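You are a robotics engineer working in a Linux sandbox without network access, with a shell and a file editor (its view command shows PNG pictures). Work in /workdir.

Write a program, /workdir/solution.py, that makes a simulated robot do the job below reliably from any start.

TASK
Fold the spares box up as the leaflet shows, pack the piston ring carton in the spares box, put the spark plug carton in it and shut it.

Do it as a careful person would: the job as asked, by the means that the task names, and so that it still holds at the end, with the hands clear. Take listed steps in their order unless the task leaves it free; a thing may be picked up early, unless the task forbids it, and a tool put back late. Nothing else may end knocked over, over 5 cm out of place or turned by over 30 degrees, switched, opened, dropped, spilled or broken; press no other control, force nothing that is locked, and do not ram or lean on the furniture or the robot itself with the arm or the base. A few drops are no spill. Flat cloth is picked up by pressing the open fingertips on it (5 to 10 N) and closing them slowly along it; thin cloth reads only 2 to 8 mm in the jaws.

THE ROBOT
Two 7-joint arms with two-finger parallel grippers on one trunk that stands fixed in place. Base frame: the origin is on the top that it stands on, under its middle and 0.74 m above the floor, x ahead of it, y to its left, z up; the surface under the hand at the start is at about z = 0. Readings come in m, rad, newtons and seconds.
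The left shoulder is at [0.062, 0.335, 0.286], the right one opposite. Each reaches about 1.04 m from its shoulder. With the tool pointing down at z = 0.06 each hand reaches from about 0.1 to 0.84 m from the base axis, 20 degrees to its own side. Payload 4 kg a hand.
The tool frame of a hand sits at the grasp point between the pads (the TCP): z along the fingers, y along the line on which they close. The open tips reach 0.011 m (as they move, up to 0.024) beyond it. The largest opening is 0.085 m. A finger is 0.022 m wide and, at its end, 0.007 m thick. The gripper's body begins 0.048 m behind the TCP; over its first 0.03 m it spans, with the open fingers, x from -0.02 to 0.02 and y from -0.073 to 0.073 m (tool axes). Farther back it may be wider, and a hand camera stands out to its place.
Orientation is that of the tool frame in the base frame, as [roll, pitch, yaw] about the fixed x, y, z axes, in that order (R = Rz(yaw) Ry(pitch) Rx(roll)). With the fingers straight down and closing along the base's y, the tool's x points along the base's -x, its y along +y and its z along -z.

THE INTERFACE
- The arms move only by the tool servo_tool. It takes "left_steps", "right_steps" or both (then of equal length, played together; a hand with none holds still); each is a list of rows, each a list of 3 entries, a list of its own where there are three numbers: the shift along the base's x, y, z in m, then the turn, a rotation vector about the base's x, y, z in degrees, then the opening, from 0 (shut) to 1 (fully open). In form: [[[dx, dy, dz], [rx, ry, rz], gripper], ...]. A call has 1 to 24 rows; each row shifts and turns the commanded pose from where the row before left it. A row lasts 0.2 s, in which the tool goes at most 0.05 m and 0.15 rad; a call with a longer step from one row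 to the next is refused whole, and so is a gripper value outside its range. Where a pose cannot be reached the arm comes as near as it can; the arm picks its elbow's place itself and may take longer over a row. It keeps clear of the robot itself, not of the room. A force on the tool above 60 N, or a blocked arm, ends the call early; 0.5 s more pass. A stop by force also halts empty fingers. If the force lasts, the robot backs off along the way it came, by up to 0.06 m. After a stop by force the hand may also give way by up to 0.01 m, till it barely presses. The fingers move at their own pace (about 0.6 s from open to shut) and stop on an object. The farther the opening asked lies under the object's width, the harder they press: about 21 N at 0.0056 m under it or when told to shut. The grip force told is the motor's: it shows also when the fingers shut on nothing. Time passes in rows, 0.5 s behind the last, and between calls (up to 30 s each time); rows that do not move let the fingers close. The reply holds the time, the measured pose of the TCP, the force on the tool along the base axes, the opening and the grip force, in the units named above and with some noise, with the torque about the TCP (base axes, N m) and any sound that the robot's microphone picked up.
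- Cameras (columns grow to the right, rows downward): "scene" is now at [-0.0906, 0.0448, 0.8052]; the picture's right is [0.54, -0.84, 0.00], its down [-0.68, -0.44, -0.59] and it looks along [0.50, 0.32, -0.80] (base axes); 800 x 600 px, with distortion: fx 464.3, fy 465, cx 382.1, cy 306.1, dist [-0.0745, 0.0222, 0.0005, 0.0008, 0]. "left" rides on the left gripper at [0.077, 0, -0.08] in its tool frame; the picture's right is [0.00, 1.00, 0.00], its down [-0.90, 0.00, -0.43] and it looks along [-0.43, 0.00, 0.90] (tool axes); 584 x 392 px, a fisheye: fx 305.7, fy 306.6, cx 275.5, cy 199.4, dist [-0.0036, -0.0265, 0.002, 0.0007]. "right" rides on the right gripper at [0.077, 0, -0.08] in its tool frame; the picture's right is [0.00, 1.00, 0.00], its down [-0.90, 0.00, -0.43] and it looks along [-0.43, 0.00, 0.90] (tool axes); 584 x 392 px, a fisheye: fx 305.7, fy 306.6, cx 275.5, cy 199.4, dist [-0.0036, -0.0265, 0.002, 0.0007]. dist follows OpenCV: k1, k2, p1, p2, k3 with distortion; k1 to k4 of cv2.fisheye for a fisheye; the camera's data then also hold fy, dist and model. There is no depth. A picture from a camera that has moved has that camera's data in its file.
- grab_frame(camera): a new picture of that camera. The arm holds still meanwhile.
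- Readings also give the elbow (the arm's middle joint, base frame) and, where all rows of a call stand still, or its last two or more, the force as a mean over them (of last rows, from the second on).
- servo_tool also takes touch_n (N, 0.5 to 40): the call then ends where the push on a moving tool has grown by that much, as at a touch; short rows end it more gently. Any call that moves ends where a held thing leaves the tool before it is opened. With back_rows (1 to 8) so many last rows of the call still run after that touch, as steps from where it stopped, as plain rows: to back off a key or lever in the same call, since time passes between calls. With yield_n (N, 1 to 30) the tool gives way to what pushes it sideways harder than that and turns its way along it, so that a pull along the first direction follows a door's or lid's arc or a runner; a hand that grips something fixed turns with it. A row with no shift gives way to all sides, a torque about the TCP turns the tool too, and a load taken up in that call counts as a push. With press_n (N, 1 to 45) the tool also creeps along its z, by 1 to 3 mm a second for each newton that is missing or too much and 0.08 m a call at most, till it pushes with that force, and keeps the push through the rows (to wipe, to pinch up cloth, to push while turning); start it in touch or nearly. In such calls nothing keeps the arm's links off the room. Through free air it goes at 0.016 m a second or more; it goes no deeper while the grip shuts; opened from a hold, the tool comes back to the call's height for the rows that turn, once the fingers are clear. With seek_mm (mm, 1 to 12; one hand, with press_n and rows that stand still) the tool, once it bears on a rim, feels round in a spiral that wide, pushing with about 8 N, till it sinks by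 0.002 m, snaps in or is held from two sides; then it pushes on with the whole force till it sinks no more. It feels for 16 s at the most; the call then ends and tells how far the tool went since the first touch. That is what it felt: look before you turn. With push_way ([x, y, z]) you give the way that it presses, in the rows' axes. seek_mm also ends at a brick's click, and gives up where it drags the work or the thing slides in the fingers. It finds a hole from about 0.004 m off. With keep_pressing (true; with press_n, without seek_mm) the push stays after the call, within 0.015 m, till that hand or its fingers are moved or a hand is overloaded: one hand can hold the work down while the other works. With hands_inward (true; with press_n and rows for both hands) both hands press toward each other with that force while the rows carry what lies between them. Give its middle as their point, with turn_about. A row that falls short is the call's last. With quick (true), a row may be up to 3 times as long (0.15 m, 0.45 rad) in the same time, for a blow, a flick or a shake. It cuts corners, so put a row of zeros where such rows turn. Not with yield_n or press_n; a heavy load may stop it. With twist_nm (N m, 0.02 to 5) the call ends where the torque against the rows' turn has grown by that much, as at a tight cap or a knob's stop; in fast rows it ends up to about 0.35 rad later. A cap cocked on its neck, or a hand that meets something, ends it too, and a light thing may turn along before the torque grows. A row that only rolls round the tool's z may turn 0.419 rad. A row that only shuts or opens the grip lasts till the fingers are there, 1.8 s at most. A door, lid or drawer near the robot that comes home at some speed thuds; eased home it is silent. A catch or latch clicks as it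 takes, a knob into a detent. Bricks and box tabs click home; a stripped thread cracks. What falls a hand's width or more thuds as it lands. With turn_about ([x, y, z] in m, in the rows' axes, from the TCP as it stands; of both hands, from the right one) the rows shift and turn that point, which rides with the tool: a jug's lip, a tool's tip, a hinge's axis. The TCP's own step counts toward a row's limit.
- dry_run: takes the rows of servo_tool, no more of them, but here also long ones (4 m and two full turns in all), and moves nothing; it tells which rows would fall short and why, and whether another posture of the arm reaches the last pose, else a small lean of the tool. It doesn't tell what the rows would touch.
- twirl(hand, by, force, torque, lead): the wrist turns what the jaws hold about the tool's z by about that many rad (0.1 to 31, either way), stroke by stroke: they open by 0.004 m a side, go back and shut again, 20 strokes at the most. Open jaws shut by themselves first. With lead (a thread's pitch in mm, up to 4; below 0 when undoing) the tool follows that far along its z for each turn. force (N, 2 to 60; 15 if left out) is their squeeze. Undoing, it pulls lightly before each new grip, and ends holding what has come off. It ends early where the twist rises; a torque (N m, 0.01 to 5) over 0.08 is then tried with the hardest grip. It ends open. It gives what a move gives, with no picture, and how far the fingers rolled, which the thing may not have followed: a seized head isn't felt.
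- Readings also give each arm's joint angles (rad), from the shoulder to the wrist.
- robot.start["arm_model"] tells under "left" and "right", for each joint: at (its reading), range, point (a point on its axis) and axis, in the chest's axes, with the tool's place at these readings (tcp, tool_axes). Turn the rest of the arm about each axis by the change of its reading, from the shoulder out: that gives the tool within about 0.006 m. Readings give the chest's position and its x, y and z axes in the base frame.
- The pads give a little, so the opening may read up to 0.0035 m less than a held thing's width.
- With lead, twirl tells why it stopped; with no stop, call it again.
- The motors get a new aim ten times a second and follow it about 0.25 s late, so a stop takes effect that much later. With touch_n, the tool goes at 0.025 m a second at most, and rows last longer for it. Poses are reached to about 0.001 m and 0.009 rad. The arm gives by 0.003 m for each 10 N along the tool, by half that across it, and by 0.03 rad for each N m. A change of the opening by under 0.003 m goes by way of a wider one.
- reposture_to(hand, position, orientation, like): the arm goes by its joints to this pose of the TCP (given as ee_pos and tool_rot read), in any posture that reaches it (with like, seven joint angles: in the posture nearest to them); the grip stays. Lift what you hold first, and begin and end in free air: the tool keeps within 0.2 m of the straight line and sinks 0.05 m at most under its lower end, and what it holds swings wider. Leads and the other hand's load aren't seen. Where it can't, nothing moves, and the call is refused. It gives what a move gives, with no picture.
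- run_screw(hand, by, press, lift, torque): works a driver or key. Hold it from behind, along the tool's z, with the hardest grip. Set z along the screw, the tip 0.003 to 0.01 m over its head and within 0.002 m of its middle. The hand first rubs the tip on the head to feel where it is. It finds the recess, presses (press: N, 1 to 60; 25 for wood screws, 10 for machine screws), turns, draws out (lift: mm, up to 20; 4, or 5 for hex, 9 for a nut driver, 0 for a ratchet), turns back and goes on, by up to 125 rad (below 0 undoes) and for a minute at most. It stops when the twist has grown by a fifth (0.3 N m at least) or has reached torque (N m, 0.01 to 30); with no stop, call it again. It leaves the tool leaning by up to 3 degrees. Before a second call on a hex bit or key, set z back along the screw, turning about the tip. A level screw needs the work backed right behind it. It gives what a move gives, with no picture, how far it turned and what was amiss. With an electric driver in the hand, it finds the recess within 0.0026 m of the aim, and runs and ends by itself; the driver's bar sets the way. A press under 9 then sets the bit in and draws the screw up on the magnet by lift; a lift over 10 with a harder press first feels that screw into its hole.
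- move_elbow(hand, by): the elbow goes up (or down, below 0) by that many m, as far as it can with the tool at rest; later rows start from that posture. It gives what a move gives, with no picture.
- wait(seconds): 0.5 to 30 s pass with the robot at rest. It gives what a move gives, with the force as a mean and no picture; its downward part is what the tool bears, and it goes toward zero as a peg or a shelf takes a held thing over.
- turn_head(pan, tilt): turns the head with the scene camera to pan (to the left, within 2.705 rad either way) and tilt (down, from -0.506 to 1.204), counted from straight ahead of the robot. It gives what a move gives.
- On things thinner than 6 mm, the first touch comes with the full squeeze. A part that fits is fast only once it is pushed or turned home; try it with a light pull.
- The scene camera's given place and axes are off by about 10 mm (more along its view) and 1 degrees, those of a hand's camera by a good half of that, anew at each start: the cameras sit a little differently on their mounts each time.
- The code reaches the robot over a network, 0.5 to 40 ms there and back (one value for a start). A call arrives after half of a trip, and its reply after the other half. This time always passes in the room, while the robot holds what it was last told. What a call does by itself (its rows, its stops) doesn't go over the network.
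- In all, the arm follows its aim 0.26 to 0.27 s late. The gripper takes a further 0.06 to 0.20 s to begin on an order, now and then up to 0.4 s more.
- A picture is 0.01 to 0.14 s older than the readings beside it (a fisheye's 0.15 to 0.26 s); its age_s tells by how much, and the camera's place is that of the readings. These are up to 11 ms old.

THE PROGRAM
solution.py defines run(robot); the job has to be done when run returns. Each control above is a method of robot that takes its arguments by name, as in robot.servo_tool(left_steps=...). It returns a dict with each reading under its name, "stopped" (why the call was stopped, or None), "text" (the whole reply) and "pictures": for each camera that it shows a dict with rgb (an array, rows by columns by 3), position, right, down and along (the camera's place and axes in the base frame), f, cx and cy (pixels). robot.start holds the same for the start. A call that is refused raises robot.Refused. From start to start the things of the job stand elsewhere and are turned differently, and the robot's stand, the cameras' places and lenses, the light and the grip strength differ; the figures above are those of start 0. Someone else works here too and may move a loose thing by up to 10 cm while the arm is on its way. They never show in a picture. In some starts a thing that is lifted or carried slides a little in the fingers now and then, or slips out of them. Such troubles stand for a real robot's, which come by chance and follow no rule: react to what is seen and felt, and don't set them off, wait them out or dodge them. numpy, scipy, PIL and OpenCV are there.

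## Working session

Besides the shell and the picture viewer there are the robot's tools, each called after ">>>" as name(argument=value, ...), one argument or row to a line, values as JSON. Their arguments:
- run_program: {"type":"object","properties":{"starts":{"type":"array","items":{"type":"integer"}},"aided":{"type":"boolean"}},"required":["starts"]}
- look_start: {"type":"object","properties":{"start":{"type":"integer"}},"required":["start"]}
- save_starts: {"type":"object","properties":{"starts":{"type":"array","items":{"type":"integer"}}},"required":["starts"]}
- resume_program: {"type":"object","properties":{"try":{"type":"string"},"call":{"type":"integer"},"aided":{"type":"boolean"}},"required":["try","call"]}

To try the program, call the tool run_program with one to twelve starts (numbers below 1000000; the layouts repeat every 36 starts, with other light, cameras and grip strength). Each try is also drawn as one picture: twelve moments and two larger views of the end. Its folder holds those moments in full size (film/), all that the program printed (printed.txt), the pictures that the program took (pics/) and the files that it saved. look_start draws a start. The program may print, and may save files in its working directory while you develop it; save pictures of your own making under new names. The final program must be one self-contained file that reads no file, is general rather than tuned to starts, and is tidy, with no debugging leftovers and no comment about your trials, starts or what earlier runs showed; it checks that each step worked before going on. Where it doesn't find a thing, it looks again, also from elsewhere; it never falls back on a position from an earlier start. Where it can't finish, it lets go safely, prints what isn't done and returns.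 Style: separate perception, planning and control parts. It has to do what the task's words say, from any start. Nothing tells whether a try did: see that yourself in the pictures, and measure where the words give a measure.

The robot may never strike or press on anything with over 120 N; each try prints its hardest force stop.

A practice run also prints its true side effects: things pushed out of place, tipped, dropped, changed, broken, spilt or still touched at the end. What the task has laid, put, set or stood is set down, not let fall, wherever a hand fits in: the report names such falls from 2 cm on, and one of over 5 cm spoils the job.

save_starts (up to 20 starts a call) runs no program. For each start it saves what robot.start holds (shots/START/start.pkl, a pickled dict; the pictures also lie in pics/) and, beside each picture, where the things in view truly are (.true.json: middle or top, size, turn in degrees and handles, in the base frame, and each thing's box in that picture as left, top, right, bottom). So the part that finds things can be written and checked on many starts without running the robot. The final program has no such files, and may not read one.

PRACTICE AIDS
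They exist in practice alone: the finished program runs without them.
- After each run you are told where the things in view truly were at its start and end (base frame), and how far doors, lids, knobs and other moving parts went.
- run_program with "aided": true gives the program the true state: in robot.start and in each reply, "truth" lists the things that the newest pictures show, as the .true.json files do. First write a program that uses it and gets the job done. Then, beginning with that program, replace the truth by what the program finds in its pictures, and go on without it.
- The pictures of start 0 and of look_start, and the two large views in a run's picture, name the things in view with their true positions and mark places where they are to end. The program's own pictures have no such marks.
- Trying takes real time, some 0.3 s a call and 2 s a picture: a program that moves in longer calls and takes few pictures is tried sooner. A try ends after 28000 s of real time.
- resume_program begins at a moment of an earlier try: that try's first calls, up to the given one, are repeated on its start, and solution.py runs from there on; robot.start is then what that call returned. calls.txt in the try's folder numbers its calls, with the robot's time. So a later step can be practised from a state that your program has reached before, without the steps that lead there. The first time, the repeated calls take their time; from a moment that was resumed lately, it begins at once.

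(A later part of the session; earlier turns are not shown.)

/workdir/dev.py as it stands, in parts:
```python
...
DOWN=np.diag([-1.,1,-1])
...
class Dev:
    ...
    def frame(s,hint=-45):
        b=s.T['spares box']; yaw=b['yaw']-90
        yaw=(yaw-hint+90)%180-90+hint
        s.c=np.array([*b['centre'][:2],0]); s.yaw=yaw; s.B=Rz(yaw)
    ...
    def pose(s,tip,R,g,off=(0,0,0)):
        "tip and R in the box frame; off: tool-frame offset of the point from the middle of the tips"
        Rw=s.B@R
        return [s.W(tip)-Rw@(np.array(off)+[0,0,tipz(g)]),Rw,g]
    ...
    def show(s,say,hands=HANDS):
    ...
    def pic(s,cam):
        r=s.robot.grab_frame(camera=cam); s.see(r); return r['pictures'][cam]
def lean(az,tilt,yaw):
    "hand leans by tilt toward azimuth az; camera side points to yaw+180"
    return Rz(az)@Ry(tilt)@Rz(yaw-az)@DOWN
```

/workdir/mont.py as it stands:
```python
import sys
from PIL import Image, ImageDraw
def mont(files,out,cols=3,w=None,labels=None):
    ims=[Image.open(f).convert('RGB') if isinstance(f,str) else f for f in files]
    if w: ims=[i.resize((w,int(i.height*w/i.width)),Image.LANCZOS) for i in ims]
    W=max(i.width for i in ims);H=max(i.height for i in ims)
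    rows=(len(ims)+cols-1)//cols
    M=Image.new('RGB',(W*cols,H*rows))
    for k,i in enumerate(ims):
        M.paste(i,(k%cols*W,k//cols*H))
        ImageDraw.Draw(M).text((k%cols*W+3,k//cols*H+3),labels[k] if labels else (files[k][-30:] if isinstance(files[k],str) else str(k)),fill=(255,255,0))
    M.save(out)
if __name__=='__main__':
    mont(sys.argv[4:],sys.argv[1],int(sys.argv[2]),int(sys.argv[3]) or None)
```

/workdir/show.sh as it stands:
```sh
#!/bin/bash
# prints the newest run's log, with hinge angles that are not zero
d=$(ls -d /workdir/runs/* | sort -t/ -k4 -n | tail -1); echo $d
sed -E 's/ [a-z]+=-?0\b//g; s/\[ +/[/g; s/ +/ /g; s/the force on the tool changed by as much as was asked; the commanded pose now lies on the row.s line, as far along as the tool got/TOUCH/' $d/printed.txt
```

>>> run_program(
  starts=[14],
  aided=true,
)

```text
start 14: the program ran to its end; ended at 69 s after 48 calls; force stops 0; side effects: spares box front is still touched; spares box roll is still touched; picture: runs/006_start14/film.png
truly, at the start (base frame, m): spares box middle [0.421, 0.282, 0.002], turned 48.0 degrees; piston ring carton middle [0.58, 0.014, 0.009], turned 60.0 degrees; spares box inside top [0.42, 0.283, 0.003], turned 48.0 degrees; spark plug carton middle [0.673, 0.068, 0.011], turned 50.0 degrees; spares box right back ear middle [0.424, 0.43, 0.002], turned to 0.0 degrees (shut 90.0, open 0.0); spares box right side middle [0.496, 0.365, 0.002], turned to -0.0 degrees (shut 90.0, open 0.0); spares box back wall middle [0.349, 0.347, 0.002], turned to -0.0 degrees (shut 90.0, open 0.0); spares box right lid wing middle [0.346, 0.486, 0.002], turned to 0.0 degrees (shut 90.0, open 0.0); spares box right front ear middle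 [0.569, 0.3, 0.002], turned to -0.0 degrees (shut 90.0, open 0.0); bottle cap middle [0.587, -0.615, 0.194], turned 135.0 degrees; spares box lid middle [0.28, 0.408, 0.002], turned to 0.0 degrees (shut 90.0, open 0.0); spares box front wall middle [0.494, 0.217, 0.002], turned to -0.0 degrees (shut 90.0, open 0.0); spares box wall top middle [0.515, 0.197, 0.002], turned to -0.0 degrees (shut 90.0, open 0.0); spares box left back ear middle [0.274, 0.263, 0.002], turned to 0.0 degrees (shut 90.0, open 0.0); spares box left side middle [0.346, 0.198, 0.002], turned to -0.0 degrees (shut 90.0, open 0.0); spares box inner wall middle [0.536, 0.178, 0.002], turned to -0.0 degrees (shut 90.0, open 0.0)
truly, at the end (base frame, m): spares box middle [0.419, 0.28, 0.002], turned 50.0 degrees; piston ring carton middle [0.58, 0.014, 0.009], turned 60.0 degrees; spares box inside top [0.418, 0.281, 0.003], turned 50.0 degrees; spark plug carton middle [0.673, 0.068, 0.011], turned 50.0 degrees; spares box wall top middle [0.515, 0.198, 0.002], turned to 0.6 degrees (shut 90.0, open 0.0); spares box front wall middle [0.493, 0.217, 0.002], turned to -0.1 degrees (shut 90.0, open 0.0); spares box inner wall middle [0.537, 0.18, 0.002], turned to 0.2 degrees (shut 90.0, open 0.0); spares box right side middle [0.491, 0.365, 0.002], turned to 0.4 degrees (shut 90.0, open 0.0); spares box right back ear middle [0.417, 0.428, 0.002], turned to 0.0 degrees (shut 90.0, open 0.0); spares box left front ear middle [0.421, 0.131, 0.002], turned to 0.2 degrees (shut 90.0, open 0.0); spares box right front ear middle [0.566, 0.302, 0.002], turned to 0.0 degrees (shut 90.0, open 0.0); spares box left side middle [0.347, 0.194, 0.002], turned to 0.0 degrees (shut 90.0, open 0.0); spares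 box back wall middle [0.345, 0.343, 0.002], turned to -0.1 degrees (shut 90.0, open 0.0); spares box right lid wing middle [0.338, 0.481, 0.002], turned to 0.0 degrees (shut 90.0, open 0.0); spares box lid middle [0.275, 0.402, 0.002], turned to 0.1 degrees (shut 90.0, open 0.0); spares box left back ear middle [0.273, 0.257, 0.002], turned to 0.0 degrees (shut 90.0, open 0.0)
truly, parts that move: spares box right back ear turns from 90 (shut) to 0 (open) degrees: 0 at the start, 0 to 0 on the way, 0 at the end; spares box right side turns from 90 (shut) to 0 (open) degrees: -0 at the start, -0 to 3.3 on the way, 0.4 at the end; spares box back wall turns from 90 (shut) to 0 (open) degrees: -0 at the start, -1 to -0 on the way, -0.1 at the end; spares box right lid wing turns from 90 (shut) to 0 (open) degrees: 0 at the start, 0 to 0 on the way, 0 at the end; spares box right front ear turns from 90 (shut) to 0 (open) degrees: -0 at the start, -0 to -0 on the way, 0 at the end; spares box lid turns from 90 (shut) to 0 (open) degrees: 0 at the start, -0.1 to 0.2 on the way, 0.1 at the end; spares box front wall turns from 90 (shut) to 0 (open) degrees: -0 at the start, -0.1 to -0 on the way, -0.1 at the end; spares box wall top turns from 90 (shut) to 0 (open) degrees: -0 at the start, -0 to 2.2 on the way, 0.6 at the end
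.7] F[-1.1  1.9 -0.8] w0 box[-0. -3.  6.] y2 t2 | bw=-1 fw=-0 iw=0 lbe=0 lfe=0 ls=0 ll=-0 rbe=0 rfe=0 rlw=0 rs=3 wt=2 
off t=48.5 l:tip[-31.9 160.1  49.9] e[-1.9 -0.9 -0.1] F[-1.  -0.8 -0.3] w0 box[-0. -3.  2.] y2 t0 | bw=0 fw=-0 iw=0 lbe=0 lfe=0 ls=0 ll=-0 rbe=0 rfe=0 rlw=0 rs=1 wt=1 
pad t=52.1 l:tip[-32.1 120.9  11. ] e[-2.1 -0.7 -1.2] F[-0.3 -0.4  0.3] w42 box[-0. -3.  2.] y2 t0 | bw=0 fw=-0 iw=0 lbe=0 lfe=0 ls=0 ll=-0 rbe=0 rfe=0 rlw=0 rs=1 wt=1 
down t=53.9 l:tip[-31.2 121.5   2.7] e[-1.3 -0.3 -0. ] F[-0.1 -0.8  2.7] w42 box[-0. -3.  2.] y2 t0 | bw=0 fw=-0 iw=0 lbe=0 lfe=0 ls=0 ll=-0 rbe=0 rfe=0 rlw=0 rs=1 wt=1 
in 139 t=55.2 l:tip[-31.5 117.7   2.6] e[-1.5 -0.1 -0.2] F[-0.3  1.   2.7] w43 box[-0. -3.  2.] y2 t0 | bw=0 fw=-0 iw=0 lbe=0 lfe=0 ls=0 ll=-0 rbe=0 rfe=0 rlw=0 rs=1 wt=1 
in 138 t=56.6 l:tip[-31.7 116.2   2.6] e[-1.8 -0.6 -0.2] F[-0.1  1.8  2.7] w43 box[-0. -3.  2.] y2 t0 | bw=0 fw=-0 iw=0 lbe=0 lfe=0 ls=0 ll=-0 rbe=0 rfe=0 rlw=0 rs=1 wt=1 
in 137 t=57.9 l:tip[-31.7 115.7   2.6] e[-1.8 -0.1 -0.2] F[0.  1.7 2.8] w43 box[-0. -3.  2.] y2 t0 | bw=0 fw=-0 iw=0 lbe=0 lfe=0 ls=0 ll=-0 rbe=0 rfe=0 rlw=0 rs=1 wt=1 
in 136 t=59.3 l:tip[-31.5 114.    2.7] e[-1.5 -0.8 -0.1] F[-0.5  1.   2.6] w43 box[-0. -3.  2.] y2 t0 | bw=0 fw=-0 iw=0 lbe=0 lfe=0 ls=0 ll=-0 rbe=0 rfe=0 rlw=0 rs=1 wt=1 
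in 135 t=60.7 l:tip[-31.5 113.6   2.7] e[-1.5 -0.2 -0.1] F[0.1 1.6 2.4] w43 box[-0. -3.  2.] y2 t0 | bw=0 fw=-0 iw=0 lbe=0 lfe=0 ls=0 ll=-0 rbe=0 rfe=0 rlw=0 rs=1 wt=1 
in 134 t=62.0 l:tip[-31.7 112.6   2.7] e[-1.7 -0.2 -0.1] F[0.4 1.8 2.4] w43 box[-0. -3.  2.] y2 t0 | bw=0 fw=-0 iw=0 lbe=0 lfe=0 ls=0 ll=-0 rbe=0 rfe=0 rlw=0 rs=1 wt=1 
up 2 t=63.4 l:tip[-32.1 112.2   3.6] e[-2.1 -0.5 -0.7] F[-0.1  1.4 -0.6] w43 box[-0. -3.  2.] y2 t0 | bw=-0 fw=-0 iw=0 lbe=0 lfe=0 ls=0 ll=-0 rbe=0 rfe=0 rlw=0 rs=1 wt=1 
up 4 t=64.8 l:tip[-31.5 111.    5.9] e[-1.6 -1.7 -0.3] F[-0.1  0.3 -0.1] w42 box[-0. -3.  2.] y2 t0 | bw=-0 fw=-0 iw=0 lbe=0 lfe=0 ls=0 ll=0 rbe=0 rfe=0 rlw=0 rs=0 wt=1 
up 7 t=66.1 l:tip[-31.4 111.9   9. ] e[-1.4 -0.8 -0.2] F[-0.2 -0.2  0. ] w42 box[-0. -3.  2.] y2 t0 | bw=-0 fw=-0 iw=0 lbe=0 lfe=0 ls=0 ll=0 rbe=0 rfe=0 rlw=0 rs=0 wt=1 
up 10 t=67.5 l:tip[-31.5 111.9  11.5] e[-1.5 -0.8 -0.7] F[ 0.2 -0.  -0. ] w42 box[-0. -3.  2.] y2 t0 | bw=-0 fw=-0 iw=0 lbe=0 lfe=0 ls=0 ll=0 rbe=0 rfe=0 rlw=0 rs=0 wt=1 
off t=68.7 l:tip[-31.8 128.1  51.8] e[-1.8 -0.7 -0.4] F[ 0.5 -0.6  0.5] w42 box[-0. -3.  2.] y2 t0 | bw=-0 fw=-0 iw=0 lbe=0 lfe=0 ls=0 ll=0 rbe=0 rfe=0 rlw=0 rs=0 wt=1
```

```bash
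cd /workdir; ./show.sh | head -33 | cut -c1-170;  python3 mont.py v/a.png 3 584 $(ls runs/006_start14/pics/*{left,right}.png | grep -v 000)
```

```text
/workdir/runs/006_start14
up t=4.0 l:tip[-50.6 158.9 199.7] e[-0.5 -1.1 -0.3] F[0. 0.4 0. ] w0 r:tip[299.8 -100.5 299.7] e[-0.1 -0.5 -0.4] F[0.1 -0.3 -0.1] w0 box[0. 0. 2.] y0 t0 | 
over t=7.5 r:tip[120.4 0.1 19.2] e[0.5 0.1 -0.9] F[-0.4 -0.1 -0.2] w0 box[0. 0. 2.] y0 t0 | 
press t=9.3 r:tip[120.1 1.1 7.3] e[0.2 1. 5.2] F[0.1 -3.3 8.3] w0 box[0. 0. 2.] y0 t0 | 
back t=11.8 l:tip[-31.5 149.6 9.4] e[-1.4 -0.4 -0.6] F[-0.8 0.3 0.5] w0 box[0. 0. 2.] y0 t0 | 
down t=13.6 l:tip[-30.9 149.9 0.1] e[-0.8 -0.1 -0.4] F[-0.2 -0.2 -0.2] w0 box[0. 0. 2.] y0 t0 | 
in 139 t=14.9 l:tip[-31.2 145.5 0.4] e[-1.2 -0.5 -0.1] F[0.1 -0.6 -0.3] w0 box[0. 0. 2.] y0 t0 | 
in 138 t=16.3 l:tip[-31.6 144.5 0.5] e[-1.5 -0.5 0. ] F[-0. -0.1 -0.2] w0 box[0. 0. 2.] y0 t0 | 
in 137 t=17.6 l:tip[-30.9 143.6 0.6] e[-0.8 -0.3 0.1] F[-0.7 1.4 -0.1] w0 box[0. 0. 2.] y0 t0 | 
in 136 t=19.0 l:tip[-31. 143.6 0.6] e[-0.9 0.6 0.1] F[-1.5 1.8 0. ] w0 box[0. 0. 2.] y0 t0 | 
in 135 t=20.4 l:tip[-30.6 143.4 0.1] e[-0.6 1.4 -0.4] F[-1. 3.5 1.1] w0 box[0. 0. 2.] y0 t0 | 
in 134 t=21.7 l:tip[-31.9 142. 0.2] e[-1.9 0.9 -0.3] F[-1. 3.1 -0.2] w0 box[1. -1. 2.] y1 t0 | 
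up 2 t=23.1 l:tip[-32. 142. 1.1] e[-1.9 0.9 -0.9] F[-1.3 3. -0.2] w0 box[1. -1. 2.] y1 t0 | rs=1 
up 4 t=24.4 l:tip[-31.8 141.8 3. ] e[-1.7 0.8 -1. ] F[-1.3 3.3 -0.7] w0 box[1. -1. 2.] y1 t0 | rs=3 
up 7 t=25.8 l:tip[-32. 141.4 5.6] e[-1.9 0.4 -1.4] F[-1.3 2.7 -0.9] w0 box[-0. -1. 3.] y1 t1 | bw=-1 rs=3 wt=1 
up 10 t=27.2 l:tip[-31.4 140.9 9.3] e[-1.3 -0.1 -0.7] F[0. 0.2 0.3] w0 box[-0. -1. 2.] y1 t0 | rs=1 wt=1 
off t=28.4 l:tip[-31.2 155.9 49.5] e[-1.1 -1.1 -0.5] F[0.2 0.5 0.7] w0 box[-0. -1. 2.] y1 t0 | rs=1 wt=1 
side t=32.0 l:tip[-31.2 152.7 9.8] e[-1.2 -1.3 -0.2] F[1.3 0.4 0.2] w0 box[-0. -1. 2.] y1 t0 | rs=1 wt=1 
down t=33.7 l:tip[-31.2 153.2 0.3] e[-1.2 -0.8 -0.2] F[-0.4 -0.2 -0. ] w0 box[-0. -1. 2.] y1 t0 | rs=1 wt=1 
in 139 t=35.1 l:tip[-31.3 149.1 0.6] e[-1.3 -0.9 0.1] F[-0.1 0. 0.2] w0 box[-0. -1. 2.] y1 t0 | rs=1 wt=1 
in 138 t=36.5 l:tip[-30.7 147.9 0.7] e[-0.6 -1.1 0.2] F[0.1 0. 0.1] w0 box[-0. -1. 2.] y1 t0 | rs=1 wt=1 
in 137 t=37.8 l:tip[-31.1 147.3 -0.1] e[-1. -0.7 -0.6] F[-0. 0.4 1.1] w0 box[-0. -1. 2.] y1 t0 | rs=1 wt=1 
in 136 t=39.2 l:tip[-31.4 146.6 0.2] e[-1.4 -0.5 -0.3] F[-0. 2.3 0.1] w0 box[-0. -1. 2.] y1 t0 | rs=1 wt=1 
in 135 t=40.5 l:tip[-31.5 146.5 0.2] e[-1.4 0.4 -0.3] F[-1.3 3. -0.1] w0 box[-0. -1. 2.] y1 t0 | rs=1 wt=1 
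in 134 t=41.9 l:tip[-32. 145.6 0.2] e[-2. 0.5 -0.3] F[-1. 3.6 -0.1] w0 box[1. -2. 2.] y1 t0 | rs=1 wt=1 
up 2 t=43.2 l:tip[-32.5 145.3 0.8] e[-2.4 0.2 -1.2] F[-1. 3.2 -0.1] w0 box[-0. -3. 2.] y1 t0 | bw=-1 rs=1 wt=1 
up 4 t=44.6 l:tip[-32.8 144.8 2.7] e[-2.7 -0.3 -1.3] F[-1.3 3.5 -0.6] w0 box[-0. -3. 3.] y2 t1 | bw=-1 rs=2 wt=1 
up 7 t=46.0 l:tip[-31.7 144.6 6.4] e[-1.6 -0.5 -0.6] F[-1.2 2.4 -0.6] w0 box[-0. -3. 5.] y2 t2 | bw=-1 rs=3 wt=2 
up 10 t=47.3 l:tip[-30.7 144.7 9.3] e[-0.6 -0.4 -0.7] F[-1.1 1.9 -0.8] w0 box[-0. -3. 6.] y2 t2 | bw=-1 rs=3 wt=2 
off t=48.5 l:tip[-31.9 160.1 49.9] e[-1.9 -0.9 -0.1] F[-1. -0.8 -0.3] w0 box[-0. -3. 2.] y2 t0 | rs=1 wt=1 
pad t=52.1 l:tip[-32.1 120.9 11. ] e[-2.1 -0.7 -1.2] F[-0.3 -0.4 0.3] w42 box[-0. -3. 2.] y2 t0 | rs=1 wt=1 
down t=53.9 l:tip[-31.2 121.5 2.7] e[-1.3 -0.3 -0. ] F[-0.1 -0.8 2.7] w42 box[-0. -3. 2.] y2 t0 | rs=1 wt=1 
in 139 t=55.2 l:tip[-31.5 117.7 2.6] e[-1.5 -0.1 -0.2] F[-0.3 1. 2.7] w43 box[-0. -3. 2.] y2 t0 | rs=1 wt=1 
```

View /workdir/v/a.png

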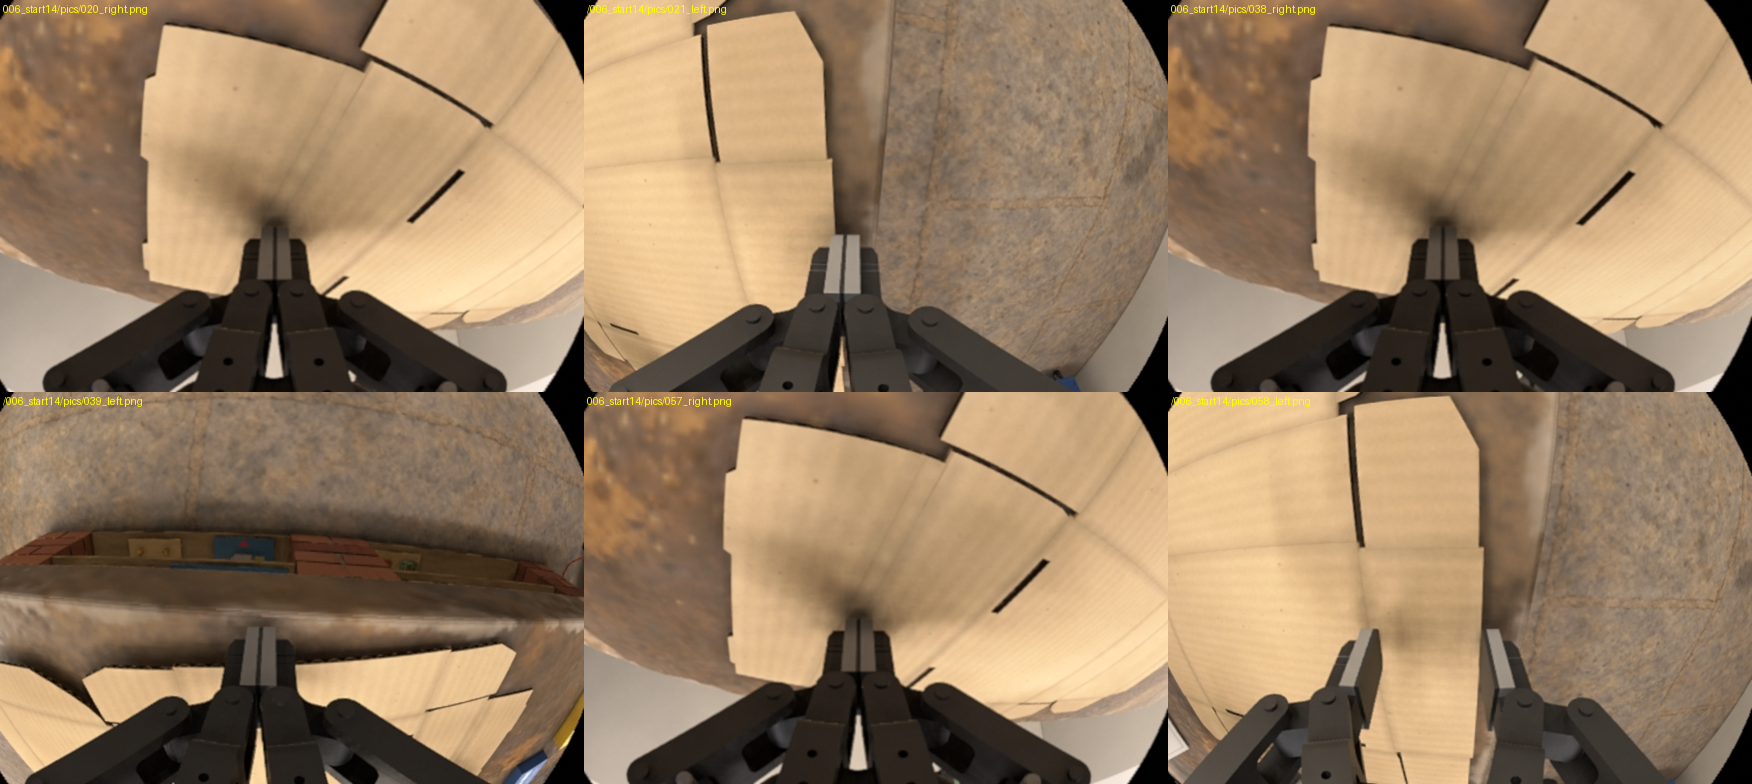

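```bash
cd /workdir; cat > solution.py <<'E'
import sys; sys.path.insert(0,'/workdir')
from dev import *
def run(robot):
    d=Dev(robot); d.frame()
    RR=lean(-90,35,90)
    d.run(left=[d.pose([-0.0,0.16,0.2],DOWN,0)],right=[d.pose([0.3,-0.1,0.3],RR,0)],say='up')
    d.run(right=[d.pose([0.0,0,0.2],RR,0),d.pose([0.0,0.0,0.02],RR,0)],say='over')
    d.run(right=[d.pose([0.0,0,0.001],RR,0)],step=0.005,say='press',still=2)
    P=lambda v,z,t=0: d.pose([0.0,v,z],lean(90,t,0),0,(0,-0.007,0))
    d.run(left=[P(0.143,0.05),P(0.143,0.01)],step=0.02)
    d.run(left=[P(0.143,0.0008)],step=0.003,say='down',still=2)
    d.run(left=[P(0.1355,0.0008)],step=0.002,say='in',still=2)
    L=0.051; hv=0.0865
    def arc(a): 
        t=np.interp(a,[10,90],[0,20])
        a=np.radians(a); drop=np.interp(a,[0.1,0.5,1.57],[0,0.004,0.008])
        r=L-0.002
        if a<=np.pi/2: return P(hv+r*np.cos(a)+0.0015*np.sin(a)**2,0.0008+r*np.sin(a)-drop,t)
        return P(hv+0.040*np.cos(a)+0.0015*np.sin(a),0.0015+0.040*np.sin(a)-0.0015*np.cos(a),t)
    for a0,a1 in((0,5),(5,10),(10,20),(20,30),(30,45),(45,60),(60,90)):
        d.run(left=[arc(a) for a in np.linspace(a0,a1,4)[1:]],still=4,say=f'arc{a1}')
    d.pic('left'); d.pic('right')
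    for A in(90,105,120,135,150):
        d.run(left=[arc(a) for a in np.arange(90,A+1,5)],still=4,say=f'arc{A}')
        d.run(left=[arc(a) for a in np.arange(A,89,-10)]+[P(0.145,0.03,20)],still=2,say=f'back')
    for k in range(3):
        d.r=robot.wait(seconds=10); d.show('wait',[])
    d.pic('right')
E
```

```text
(no output)
```

>>> run_program(
  starts=[14],
  aided=true,
)

```text
start 14: the program ran to its end; ended at 87 s after 29 calls; force stops 0; side effects: spares box is still touched; picture: runs/007_start14/film.png
truly, at the start (base frame, m): spares box middle [0.421, 0.282, 0.002], turned 48.0 degrees; piston ring carton middle [0.58, 0.014, 0.009], turned 60.0 degrees; spares box inside top [0.42, 0.283, 0.003], turned 48.0 degrees; spark plug carton middle [0.673, 0.068, 0.011], turned 50.0 degrees; spares box right back ear middle [0.424, 0.43, 0.002], turned to 0.0 degrees (shut 90.0, open 0.0); spares box right side middle [0.496, 0.365, 0.002], turned to -0.0 degrees (shut 90.0, open 0.0); spares box back wall middle [0.349, 0.347, 0.002], turned to -0.0 degrees (shut 90.0, open 0.0); spares box right lid wing middle [0.346, 0.486, 0.002], turned to 0.0 degrees (shut 90.0, open 0.0); spares box right front ear middle [0.569, 0.3, 0.002], turned to -0.0 degrees (shut 90.0, open 0.0); bottle cap middle [0.587, -0.615, 0.194], turned 135.0 degrees; spares box lid middle [0.28, 0.408, 0.002], turned to 0.0 degrees (shut 90.0, open 0.0); spares box front wall middle [0.494, 0.217, 0.002], turned to -0.0 degrees (shut 90.0, open 0.0); spares box wall top middle [0.515, 0.197, 0.002], turned to -0.0 degrees (shut 90.0, open 0.0); spares box left back ear middle [0.274, 0.263, 0.002], turned to 0.0 degrees (shut 90.0, open 0.0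); spares box left side middle [0.346, 0.198, 0.002], turned to -0.0 degrees (shut 90.0, open 0.0); spares box inner wall middle [0.536, 0.178, 0.002], turned to -0.0 degrees (shut 90.0, open 0.0)
truly, at the end (base frame, m): spares box middle [0.422, 0.283, 0.002], turned 48.0 degrees; piston ring carton middle [0.58, 0.014, 0.009], turned 60.0 degrees; spares box inside top [0.421, 0.284, 0.003], turned 48.0 degrees; spark plug carton middle [0.673, 0.068, 0.011], turned 50.0 degrees; spares box right side middle [0.497, 0.366, 0.002], turned to 0.4 degrees (shut 90.0, open 0.0); spares box back wall middle [0.35, 0.348, 0.002], turned to 0.0 degrees (shut 90.0, open 0.0); spares box front wall middle [0.495, 0.218, 0.002], turned to -0.0 degrees (shut 90.0, open 0.0); spares box left side middle [0.347, 0.2, 0.002], turned to 0.0 degrees (shut 90.0, open 0.0); spares box right front ear middle [0.57, 0.301, 0.002], turned to -0.0 degrees (shut 90.0, open 0.0); spares box right back ear middle [0.425, 0.431, 0.002], turned to 0.0 degrees (shut 90.0, open 0.0); spares box wall top middle [0.516, 0.199, 0.002], turned to -0.0 degrees (shut 90.0, open 0.0); spares box left back ear middle [0.275, 0.264, 0.002], turned to 0.0 degrees (shut 90.0, open 0.0); spares box left front ear middle [0.42, 0.135, 0.002], turned to -0.0 degrees (shut 90.0, open 0.0); spares box inner wall middle [0.537, 0.18, 0.002], turned to -0.0 degrees (shut 90.0, open 0.0); spares box lid middle [0.281, 0.41, 0.002], turned to -0.0 degrees (shut 90.0, open 0.0); spares box right lid wing middle [0.347, 0.487, 0.002], turned to 0.0 degrees (shut 90.0, open 0.0)
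truly, parts that move: spares box right back ear turns from 90 (shut) to 0 (open) degrees: 0 at the start, 0 to 0 on the way, 0 at the end; spares box right side turns from 90 (shut) to 0 (open) degrees: -0 at the start, -0 to 4.6 on the way, 0.4 at the end; spares box back wall turns from 90 (shut) to 0 (open) degrees: -0 at the start, -0 to -0 on the way, 0 at the end; spares box right lid wing turns from 90 (shut) to 0 (open) degrees: 0 at the start, 0 to 0 on the way, 0 at the end; spares box right front ear turns from 90 (shut) to 0 (open) degrees: -0 at the start, -0 to -0 on the way, -0 at the end; spares box lid turns from 90 (shut) to 0 (open) degrees: 0 at the start, 0 to 0 on the way, -0 at the end; spares box front wall turns from 90 (shut) to 0 (open) degrees: -0 at the start, -0 to -0 on the way, -0 at the end; spares box wall top turns from 90 (shut) to 0 (open) degrees: -0 at the start, -0 to -0 on the way, -0 at the end
l:tip[  0.2 129.5  29. ] e[ 0.2  0.8 -0.3] F[ 0.2 -0.2  0.2] w0 box[1. 1. 2.] y0 t0 | bw=0 fw=-0 iw=-0 lbe=0 lfe=-0 ls=0 ll=-0 rbe=0 rfe=-0 rlw=0 rs=0 wt=-0 
arc60 t=27.7 l:tip[  0.4 119.5  35.1] e[ 0.4  0.5 -0.6] F[-0.  -0.   0.3] w0 box[0. 1. 2.] y0 t0 | bw=0 fw=-0 iw=-0 lbe=0 lfe=-0 ls=0 ll=-0 rbe=0 rfe=-0 rlw=0 rs=0 wt=-0 
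arc90 t=29.7 l:tip[-0.2 94.4 39.7] e[-0.1 -0.1  0.2] F[ 0.3 -0.1 -0.1] w0 box[0. 1. 2.] y0 t0 | bw=0 fw=-0 iw=-0 lbe=0 lfe=-0 ls=0 ll=-0 rbe=0 rfe=-0 rlw=0 rs=0 wt=-0 
arc90 t=31.3 l:tip[-0.1 94.4 39.7] e[-0.1 -0.1  0.2] F[ 0.2 -0.2 -0.1] w0 box[0. 1. 2.] y0 t0 | bw=0 fw=-0 iw=-0 lbe=0 lfe=-0 ls=0 ll=-0 rbe=0 rfe=-0 rlw=0 rs=0 wt=-0 
back t=32.9 l:tip[ -0.  151.5  27.1] e[ 0.  -0.  -0.6] F[ 0.2  0.6 -0.1] w0 box[0. 1. 2.] y0 t0 | bw=0 fw=-0 iw=-0 lbe=0 lfe=-0 ls=0 ll=-0 rbe=0 rfe=-0 rlw=0 rs=0 wt=-0 
arc105 t=35.2 l:tip[ 0.3 84.5 37.5] e[ 0.3  0.4 -0.7] F[-0.2  0.1  0.3] w0 box[0. 1. 2.] y0 t0 | bw=0 fw=-0 iw=-0 lbe=0 lfe=-0 ls=0 ll=-0 rbe=0 rfe=-0 rlw=0 rs=0 wt=-0 
back t=37.0 l:tip[  0.2 152.   27.3] e[ 0.3  0.5 -0.4] F[0.2 0.6 0.2] w0 box[0. 1. 2.] y0 t0 | bw=0 fw=-0 iw=-0 lbe=0 lfe=-0 ls=0 ll=-0 rbe=0 rfe=-0 rlw=0 rs=0 wt=-0 
arc120 t=39.9 l:tip[ 0.2 74.1 34. ] e[ 0.3 -0.2 -0.6] F[-0.   0.2  0.2] w0 box[0. 1. 2.] y0 t0 | bw=0 fw=-0 iw=-0 lbe=0 lfe=-0 ls=0 ll=-0 rbe=0 rfe=-0 rlw=0 rs=0 wt=-0 
back t=42.1 l:tip[  0.2 152.7  27.6] e[ 0.3  1.2 -0.1] F[0.  0.5 0.3] w0 box[0. 1. 2.] y0 t0 | bw=0 fw=-0 iw=-0 lbe=0 lfe=-0 ls=0 ll=-0 rbe=0 rfe=-0 rlw=0 rs=0 wt=-0 
arc135 t=45.6 l:tip[ 0.3 66.1 27.9] e[ 0.4  0.3 -0.6] F[-0.1 -0.  -0.1] w0 box[0. 1. 2.] y0 t0 | bw=0 fw=-0 iw=-0 lbe=0 lfe=-0 ls=0 ll=-0 rbe=0 rfe=-0 rlw=0 rs=0 wt=-0 
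back t=48.0 l:tip[ -0.3 151.   28. ] e[-0.2 -0.5  0.3] F[0.3 0.8 0.2] w0 box[0. 1. 2.] y0 t0 | bw=0 fw=-0 iw=-0 lbe=0 lfe=-0 ls=0 ll=-0 rbe=0 rfe=-0 rlw=0 rs=0 wt=-0 
arc150 t=52.2 l:tip[ 0.6 59.  20.9] e[ 0.7 -0.1  0.4] F[-0.1  0.  -0.1] w0 box[0. 1. 2.] y0 t0 | bw=0 fw=-0 iw=-0 lbe=0 lfe=-0 ls=0 ll=-0 rbe=0 rfe=-0 rlw=0 rs=0 wt=-0 
back t=54.9 l:tip[  0.2 152.1  26.7] e[ 0.3  0.6 -1. ] F[ 0.2  0.6 -0.1] w0 box[0. 1. 2.] y0 t0 | bw=0 fw=-0 iw=-0 lbe=0 lfe=-0 ls=0 ll=-0 rbe=0 rfe=-0 rlw=0 rs=0 wt=-0 
wait t=65.5 box[0. 1. 2.] y0 t0 | bw=0 fw=-0 iw=-0 lbe=0 lfe=-0 ls=0 ll=-0 rbe=0 rfe=-0 rlw=0 rs=0 wt=-0 
wait t=76.0 box[0. 1. 2.] y0 t0 | bw=0 fw=-0 iw=-0 lbe=0 lfe=-0 ls=0 ll=-0 rbe=0 rfe=-0 rlw=0 rs=0 wt=-0 
wait t=86.5 box[0. 1. 2.] y0 t0 | bw=0 fw=-0 iw=-0 lbe=0 lfe=-0 ls=0 ll=-0 rbe=0 rfe=-0 rlw=0 rs=0 wt=-0
```

```bash
cd /workdir; ./show.sh | cut -c1-270
```

```text
/workdir/runs/007_start14
up t=4.0 l:tip[-0. 158.9 199.8] e[0. -1. -0.2] F[0. 0.4 0. ] w0 r:tip[299.8 -99.9 300.4] e[-0.3 0.1 0.4] F[0.1 -0.3 -0.1] w0 box[0. 0. 2.] y0 t0 | 
over t=8.1 r:tip[-0.9 1.2 21. ] e[-0.9 1.2 1. ] F[-0.3 -0.4 0. ] w0 box[0. 0. 2.] y0 t0 | 
press t=9.9 r:tip[-0.5 2.3 8.7] e[-0.5 2.2 7.6] F[0.9 -4.5 10.6] w0 box[1. 1. 2.] y0 t0 | 
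 t=12.4 l:tip[-0.8 150.3 9.6] e[-0.7 0.4 -0.4] F[0.3 0.3 -0.8] w0 box[1. 1. 2.] y0 t0 | 
down t=14.2 l:tip[-0.7 150.5 0.6] e[-0.7 0.5 -0.2] F[0.1 0. 0.1] w0 box[1. 1. 2.] y0 t0 | 
in t=15.9 l:tip[-0.3 144. 0.5] e[-0.2 1.5 -0.3] F[-1.4 2.3 0. ] w0 box[1. 1. 2.] y0 t0 | 
arc5 t=17.9 l:tip[-0.2 143.6 4.3] e[-0.1 1.3 -0.8] F[-0.8 2.6 -1.3] w0 box[1. 1. 2.] y0 t0 | rs=5 
arc10 t=19.9 l:tip[-0.4 142.1 8.2] e[-0.3 0.4 -0.4] F[0. -0.1 -0. ] w0 box[1. 1. 2.] y0 t0 | 
arc20 t=21.8 l:tip[0.1 140. 14.4] e[0.2 0.4 -0.3] F[-0.2 0.1 0.2] w0 box[1. 1. 2.] y0 t0 | 
arc30 t=23.8 l:tip[0.1 136.5 19.9] e[0.3 0.2 -0.7] F[0. -0.1 0.1] w0 box[1. 1. 2.] y0 t0 | 
arc45 t=25.7 l:tip[0.2 129.5 29. ] e[0.2 0.8 -0.3] F[0.2 -0.2 0.2] w0 box[1. 1. 2.] y0 t0 | 
arc60 t=27.7 l:tip[0.4 119.5 35.1] e[0.4 0.5 -0.6] F[-0. -0. 0.3] w0 box[0. 1. 2.] y0 t0 | 
arc90 t=29.7 l:tip[-0.2 94.4 39.7] e[-0.1 -0.1 0.2] F[0.3 -0.1 -0.1] w0 box[0. 1. 2.] y0 t0 | 
arc90 t=31.3 l:tip[-0.1 94.4 39.7] e[-0.1 -0.1 0.2] F[0.2 -0.2 -0.1] w0 box[0. 1. 2.] y0 t0 | 
back t=32.9 l:tip[-0. 151.5 27.1] e[0. -0. -0.6] F[0.2 0.6 -0.1] w0 box[0. 1. 2.] y0 t0 | 
arc105 t=35.2 l:tip[0.3 84.5 37.5] e[0.3 0.4 -0.7] F[-0.2 0.1 0.3] w0 box[0. 1. 2.] y0 t0 | 
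back t=37.0 l:tip[0.2 152. 27.3] e[0.3 0.5 -0.4] F[0.2 0.6 0.2] w0 box[0. 1. 2.] y0 t0 | 
arc120 t=39.9 l:tip[0.2 74.1 34. ] e[0.3 -0.2 -0.6] F[-0. 0.2 0.2] w0 box[0. 1. 2.] y0 t0 | 
back t=42.1 l:tip[0.2 152.7 27.6] e[0.3 1.2 -0.1] F[0. 0.5 0.3] w0 box[0. 1. 2.] y0 t0 | 
arc135 t=45.6 l:tip[0.3 66.1 27.9] e[0.4 0.3 -0.6] F[-0.1 -0. -0.1] w0 box[0. 1. 2.] y0 t0 | 
back t=48.0 l:tip[-0.3 151. 28. ] e[-0.2 -0.5 0.3] F[0.3 0.8 0.2] w0 box[0. 1. 2.] y0 t0 | 
arc150 t=52.2 l:tip[0.6 59. 20.9] e[0.7 -0.1 0.4] F[-0.1 0. -0.1] w0 box[0. 1. 2.] y0 t0 | 
back t=54.9 l:tip[0.2 152.1 26.7] e[0.3 0.6 -1. ] F[0.2 0.6 -0.1] w0 box[0. 1. 2.] y0 t0 | 
wait t=65.5 box[0. 1. 2.] y0 t0 | 
wait t=76.0 box[0. 1. 2.] y0 t0 | 
wait t=86.5 box[0. 1. 2.] y0 t0 | 
```

```bash
cd /workdir; cat > solution.py <<'E'
import sys; sys.path.insert(0,'/workdir')
from dev import *
def run(robot):
    d=Dev(robot); d.frame()
    RR=lean(-90,30,90)
    d.run(left=[d.pose([-0.0,0.16,0.2],DOWN,0)],right=[d.pose([0.3,-0.1,0.3],RR,0)],say='up')
    d.run(right=[d.pose([0.0,0,0.2],RR,0),d.pose([0.0,0.0,0.02],RR,0)],say='over')
    d.run(right=[d.pose([0.0,0,-0.008],RR,0)],step=0.005,say='press',still=2)
    P=lambda v,z,t=0: d.pose([0.0,v,z],lean(90,t,0),0,(0,-0.007,0))
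    d.run(left=[P(0.143,0.05),P(0.143,0.01)],step=0.02)
    d.run(left=[P(0.143,0.0008)],step=0.003,say='down',still=2)
    d.run(left=[P(0.132,0.0008)],step=0.002,say='in',still=2)
    L=0.051; hv=0.0865
    def arc(a): 
        t=np.interp(a,[10,90],[0,20]); pre=np.interp(a,[0,20,45],[0.0055,0.0055,0])
        a=np.radians(a); drop=np.interp(a,[0.1,0.5,1.57],[0,0.004,0.008])
        r=L
        if a<=np.pi/2: return P(hv-pre+r*np.cos(a)+0.0015*np.sin(a)**2,0.0008+r*np.sin(a)-drop,t)
        return P(hv+0.042*np.cos(a)+0.0015*np.sin(a),0.0015+0.042*np.sin(a)-0.0015*np.cos(a),t)
    for a0,a1 in((0,3),(3,6),(6,10),(10,15),(15,20),(20,30),(30,45),(45,60),(60,90)):
        d.run(left=[arc(a) for a in np.linspace(a0,a1,4)[1:]],still=4,say=f'arc{a1}')
    d.pic('left'); d.pic('right')
    for A in(90,105,120,135,150):
        d.run(left=[arc(a) for a in np.arange(90,A+1,5)],still=4,say=f'arc{A}')
        d.run(left=[arc(a) for a in np.arange(A,89,-10)]+[P(0.145,0.02,20)],still=2,say=f'back')
    for k in range(3):
        d.r=robot.wait(seconds=10); d.show('wait',[])
    d.pic('right'); print('\n'*60+'.'*3000)
E
sed -i 's#printed.txt$#printed.txt | grep -v -E "^\\.*$"#' show.sh; cat show.sh
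```

```text
#!/bin/bash
# prints the newest run's log, with hinge angles that are not zero
d=$(ls -d /workdir/runs/* | sort -t/ -k4 -n | tail -1); echo $d
sed -E 's/ [a-z]+=-?0\b//g; s/\[ +/[/g; s/ +/ /g; s/the force on the tool changed by as much as was asked; the commanded pose now lies on the row.s line, as far along as the tool got/TOUCH/' $d/printed.txt | grep -v -E "^\.*$"
```

>>> run_program(
  starts=[14],
  aided=true,
)

```text
start 14: the program ran to its end; ended at 90 s after 31 calls; force stops 0; side effects: spares box is still touched; picture: runs/008_start14/film.png
truly, at the start (base frame, m): spares box middle [0.421, 0.282, 0.002], turned 48.0 degrees; piston ring carton middle [0.58, 0.014, 0.009], turned 60.0 degrees; spares box inside top [0.42, 0.283, 0.003], turned 48.0 degrees; spark plug carton middle [0.673, 0.068, 0.011], turned 50.0 degrees; spares box right back ear middle [0.424, 0.43, 0.002], turned to 0.0 degrees (shut 90.0, open 0.0); spares box right side middle [0.496, 0.365, 0.002], turned to -0.0 degrees (shut 90.0, open 0.0); spares box back wall middle [0.349, 0.347, 0.002], turned to -0.0 degrees (shut 90.0, open 0.0); spares box right lid wing middle [0.346, 0.486, 0.002], turned to 0.0 degrees (shut 90.0, open 0.0); spares box right front ear middle [0.569, 0.3, 0.002], turned to -0.0 degrees (shut 90.0, open 0.0); bottle cap middle [0.587, -0.615, 0.194], turned 135.0 degrees; spares box lid middle [0.28, 0.408, 0.002], turned to 0.0 degrees (shut 90.0, open 0.0); spares box front wall middle [0.494, 0.217, 0.002], turned to -0.0 degrees (shut 90.0, open 0.0); spares box wall top middle [0.515, 0.197, 0.002], turned to -0.0 degrees (shut 90.0, open 0.0); spares box left back ear middle [0.274, 0.263, 0.002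], turned to 0.0 degrees (shut 90.0, open 0.0); spares box left side middle [0.346, 0.198, 0.002], turned to -0.0 degrees (shut 90.0, open 0.0); spares box inner wall middle [0.536, 0.178, 0.002], turned to -0.0 degrees (shut 90.0, open 0.0)
truly, at the end (base frame, m): spares box middle [0.423, 0.284, 0.002], turned 48.0 degrees; piston ring carton middle [0.58, 0.014, 0.009], turned 60.0 degrees; spares box inside top [0.421, 0.285, 0.003], turned 48.0 degrees; spark plug carton middle [0.673, 0.068, 0.011], turned 50.0 degrees; spares box right side middle [0.498, 0.368, 0.002], turned to 0.0 degrees (shut 90.0, open 0.0); spares box back wall middle [0.35, 0.349, 0.002], turned to 0.0 degrees (shut 90.0, open 0.0); spares box front wall middle [0.495, 0.219, 0.002], turned to 0.0 degrees (shut 90.0, open 0.0); spares box left side middle [0.348, 0.201, 0.002], turned to 0.1 degrees (shut 90.0, open 0.0); spares box right back ear middle [0.426, 0.432, 0.002], turned to 0.0 degrees (shut 90.0, open 0.0); spares box right front ear middle [0.57, 0.302, 0.002], turned to -0.0 degrees (shut 90.0, open 0.0); spares box wall top middle [0.516, 0.2, 0.002], turned to -0.0 degrees (shut 90.0, open 0.0); spares box left back ear middle [0.276, 0.266, 0.002], turned to 0.1 degrees (shut 90.0, open 0.0); spares box left front ear middle [0.42, 0.136, 0.002], turned to -0.0 degrees (shut 90.0, open 0.0); spares box inner wall middle [0.538, 0.181, 0.002], turned to -0.0 degrees (shut 90.0, open 0.0); spares box lid middle [0.282, 0.411, 0.002], turned to -0.0 degrees (shut 90.0, open 0.0); spares box right lid wing middle [0.347, 0.488, 0.002], turned to -0.0 degrees (shut 90.0, open 0.0)
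truly, parts that move: spares box right back ear turns from 90 (shut) to 0 (open) degrees: 0 at the start, 0 to 0 on the way, 0 at the end; spares box right side turns from 90 (shut) to 0 (open) degrees: -0 at the start, -0 to 13 on the way, 0 at the end; spares box back wall turns from 90 (shut) to 0 (open) degrees: -0 at the start, -0 to 0.1 on the way, 0 at the end; spares box right lid wing turns from 90 (shut) to 0 (open) degrees: 0 at the start, 0 to 0 on the way, -0 at the end; spares box right front ear turns from 90 (shut) to 0 (open) degrees: -0 at the start, -0 to -0 on the way, -0 at the end; spares box lid turns from 90 (shut) to 0 (open) degrees: 0 at the start, 0 to 0 on the way, -0 at the end; spares box front wall turns from 90 (shut) to 0 (open) degrees: -0 at the start, -0 to -0 on the way, 0 at the end; spares box wall top turns from 90 (shut) to 0 (open) degrees: -0 at the start, -0 to -0 on the way, -0 at the end
..........................................................................................................................................................................................................................................................................................................................................................................................................................................................................................................................................................................................................................................................................................................................................................................................................................................................................................................................................................................................................................................................................................................................................................................................................................................................................................................................................................................................................................................................................................................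.........................................................................................................................................................................................................................................................................................................................................................................................................................................................................................................................................................................................................................................................................................................................................................................................................................................................................................................................................................................................................................................................................................
```

```bash
cd /workdir; ./show.sh | cut -c1-270
```

```text
/workdir/runs/008_start14
up t=3.2 l:tip[-0.4 159.5 199.4] e[-0.3 -0.4 -0.6] F[-0.1 0.4 -0.1] w0 r:tip[299.7 -99.2 300.5] e[-0.3 0.9 0.5] F[0.2 -0.4 -0.1] w0 box[0. 0. 2.] y0 t0 | 
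over t=6.5 r:tip[-0.7 1.3 21.5] e[-0.7 1.2 1.5] F[-0.5 0.4 1.8] w0 box[0. 0. 2.] y0 t0 | 
press t=8.7 r:tip[0. 2.5 8. ] e[0.1 2.2 15.9] F[1.7 -9.7 21.2] w0 box[1. 1. 2.] y0 t0 | 
 t=11.3 l:tip[-0.5 150.7 9.3] e[-0.4 0.8 -0.7] F[-0.1 0.2 -0.2] w0 box[1. 1. 2.] y0 t0 | 
down t=13.0 l:tip[-0.1 150.1 0.9] e[-0.1 0.1 0.1] F[-0.1 0.1 0. ] w0 box[0. 1. 2.] y0 t0 | 
in t=15.2 l:tip[0.4 143.6 1.8] e[0.4 4.4 1. ] F[0.3 6. -0.1] w0 box[0. 1. 2.] y0 t0 | rs=2 
arc3 t=17.1 l:tip[0.6 143.5 4.1] e[0.6 4.4 0.6] F[0.6 6.3 -0.5] w0 box[0. 1. 2.] y0 t0 | rs=4 
arc6 t=19.1 l:tip[0.6 143.2 5.9] e[0.6 4.3 -0.2] F[1. 6. -1.4] w0 box[0. 1. 2.] y0 t0 | rs=7 
arc10 t=21.1 l:tip[0.5 142.8 9.3] e[0.5 4.3 0.4] F[1. 5.8 -1.6] w0 box[0. 1. 2.] y0 t0 | rs=10 
arc15 t=23.0 l:tip[0.2 142.2 12.1] e[0.2 4.4 -0.1] F[1. 6.8 -1.8] w0 box[0. 1. 2.] y0 t0 | rs=13 
arc20 t=25.0 l:tip[0.7 136.4 15.2] e[0.8 0.3 -0.2] F[-0.2 0.1 0.4] w0 box[0. 1. 2.] y0 t0 | 
arc30 t=26.9 l:tip[0.4 134.5 21. ] e[0.4 -0.2 -0.6] F[0. -0. 0.2] w0 box[0. 1. 2.] y0 t0 | 
arc45 t=28.9 l:tip[-0.1 130.1 30.3] e[-0. -0.3 -0.5] F[0. -0. -0.1] w0 box[0. 1. 2.] y0 t0 | 
arc60 t=30.9 l:tip[0.4 120. 37.4] e[0.5 0. -0. ] F[0.2 -0.3 -0.1] w0 box[0. 1. 2.] y0 t0 | 
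arc90 t=32.8 l:tip[-0. 94.6 41. ] e[0.1 -0. -0.4] F[-0. 0.1 -0.2] w0 box[0. 1. 2.] y0 t0 | 
arc90 t=34.5 l:tip[-0. 94.6 41. ] e[0.1 -0. -0.4] F[-0.1 0. 0.2] w0 box[0. 1. 2.] y0 t0 | 
back t=36.0 l:tip[-0.5 152.3 17.2] e[-0.4 0.7 -0.4] F[0.1 0.5 -0.1] w0 box[0. 1. 2.] y0 t0 | 
arc105 t=38.4 l:tip[0.6 84.1 40. ] e[0.7 0.4 -0. ] F[-0.1 -0.2 0.3] w0 box[0. 1. 2.] y0 t0 | 
back t=40.1 l:tip[1. 151.5 16.7] e[1.1 -0.1 -0.9] F[0.2 0.4 -0.4] w0 box[0. 1. 2.] y0 t0 | 
arc120 t=43.1 l:tip[0.2 73.2 35.4] e[0.4 -0.2 -0.8] F[-0. -0.3 -0.2] w0 box[0. 1. 2.] y0 t0 | 
back t=45.3 l:tip[0.7 151.5 17.6] e[0.9 -0.1 0. ] F[0.3 0.3 0. ] w0 box[0. 1. 2.] y0 t0 | 
arc135 t=48.8 l:tip[0.8 64.4 29.6] e[0.9 -0.1 -0.2] F[-0.1 0.1 -0.1] w0 box[0. 1. 2.] y0 t0 | 
back t=51.2 l:tip[0.1 151.9 17.2] e[0.2 0.3 -0.4] F[0.1 0.5 -0.1] w0 box[-1. 2. 2.] y0 t0 | 
arc150 t=55.3 l:tip[0.5 57.9 21.7] e[0.6 0.4 0.3] F[0.1 0.1 -0. ] w0 box[-1. 2. 2.] y0 t0 | 
back t=58.1 l:tip[-0.2 151.9 16.2] e[-0.1 0.3 -1.4] F[-0.1 0.3 -0.3] w0 box[-1. 2. 2.] y0 t0 | 
wait t=68.6 box[-1. 2. 2.] y0 t0 | 
wait t=79.2 box[0. 3. 2.] y0 t0 | 
wait t=89.7 box[0. 3. 2.] y0 t0 | 
```

```bash
cd /workdir; cat >> dev.py <<'E'
import builtins
_log=open('log.txt','a',buffering=1)
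def print(*a): builtins.print(*a,file=_log)
E
sed -i 's#printed.txt#log.txt#' show.sh
cat > solution.py <<'E'
import sys; sys.path.insert(0,'/workdir')
from dev import *
def run(robot):
    d=Dev(robot); d.frame()
    RR=lean(-90,30,90)
    d.run(left=[d.pose([-0.0,0.16,0.2],DOWN,0)],right=[d.pose([0.3,-0.1,0.3],RR,0)],say='up')
    d.run(right=[d.pose([0.0,0,0.2],RR,0),d.pose([0.0,0.0,0.02],RR,0)],say='over')
    d.run(right=[d.pose([0.0,0,-0.010],RR,0)],step=0.005,say='press',still=2)
    P=lambda v,z,t=0: d.pose([0.0,v,z],lean(90,t,0),0,(0,-0.007,0))
    d.run(left=[P(0.143,0.05),P(0.143,0.01)],step=0.02)
    d.run(left=[P(0.143,0.0005)],step=0.003,say='down',still=2)
    d.run(left=[P(0.128,0.0005)],step=0.002,say='in',still=2)
    L=0.051; hv=0.0865
    def arc(a): 
        pre=0.0095
        a=np.radians(a)
        return P(hv+(L-pre)*np.cos(a)-0.003*np.sin(a),0.0005+(L-pre/2)*np.sin(a))
    for a0,a1 in((0,5),(5,10),(10,15),(15,20),(20,25),(25,30),(30,40),(40,50),(50,60)):
        d.run(left=[arc(a) for a in np.linspace(a0,a1,4)[1:]],still=4,say=f'arc{a1}')
    d.pic('left'); d.pic('right')
    d.run(left=[P(0.15,0.05),P(0.15,0.002)],step=0.01,say='off',still=2)
    def arc(a): 
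        t=np.interp(a,[10,90],[0,20]); a=np.radians(a)
        return P(hv+0.042*np.cos(a)+0.0015*np.sin(a),0.0015+0.042*np.sin(a)-0.0015*np.cos(a),t)
    d.run(left=[P(0.135,0.002)],step=0.005,say='under',still=2)
    for A in(45,60,75,90,105,120,135,150):
        d.run(left=[arc(a) for a in np.arange(15,A+1,7.5)],still=4,say=f'arc{A}')
        d.run(left=[arc(a) for a in np.arange(A,14,-15)],still=2,say=f'back')
    for k in range(3):
        d.r=robot.wait(seconds=10); d.show('wait',[])
    d.pic('right')
E
```

```text
(no output)
```

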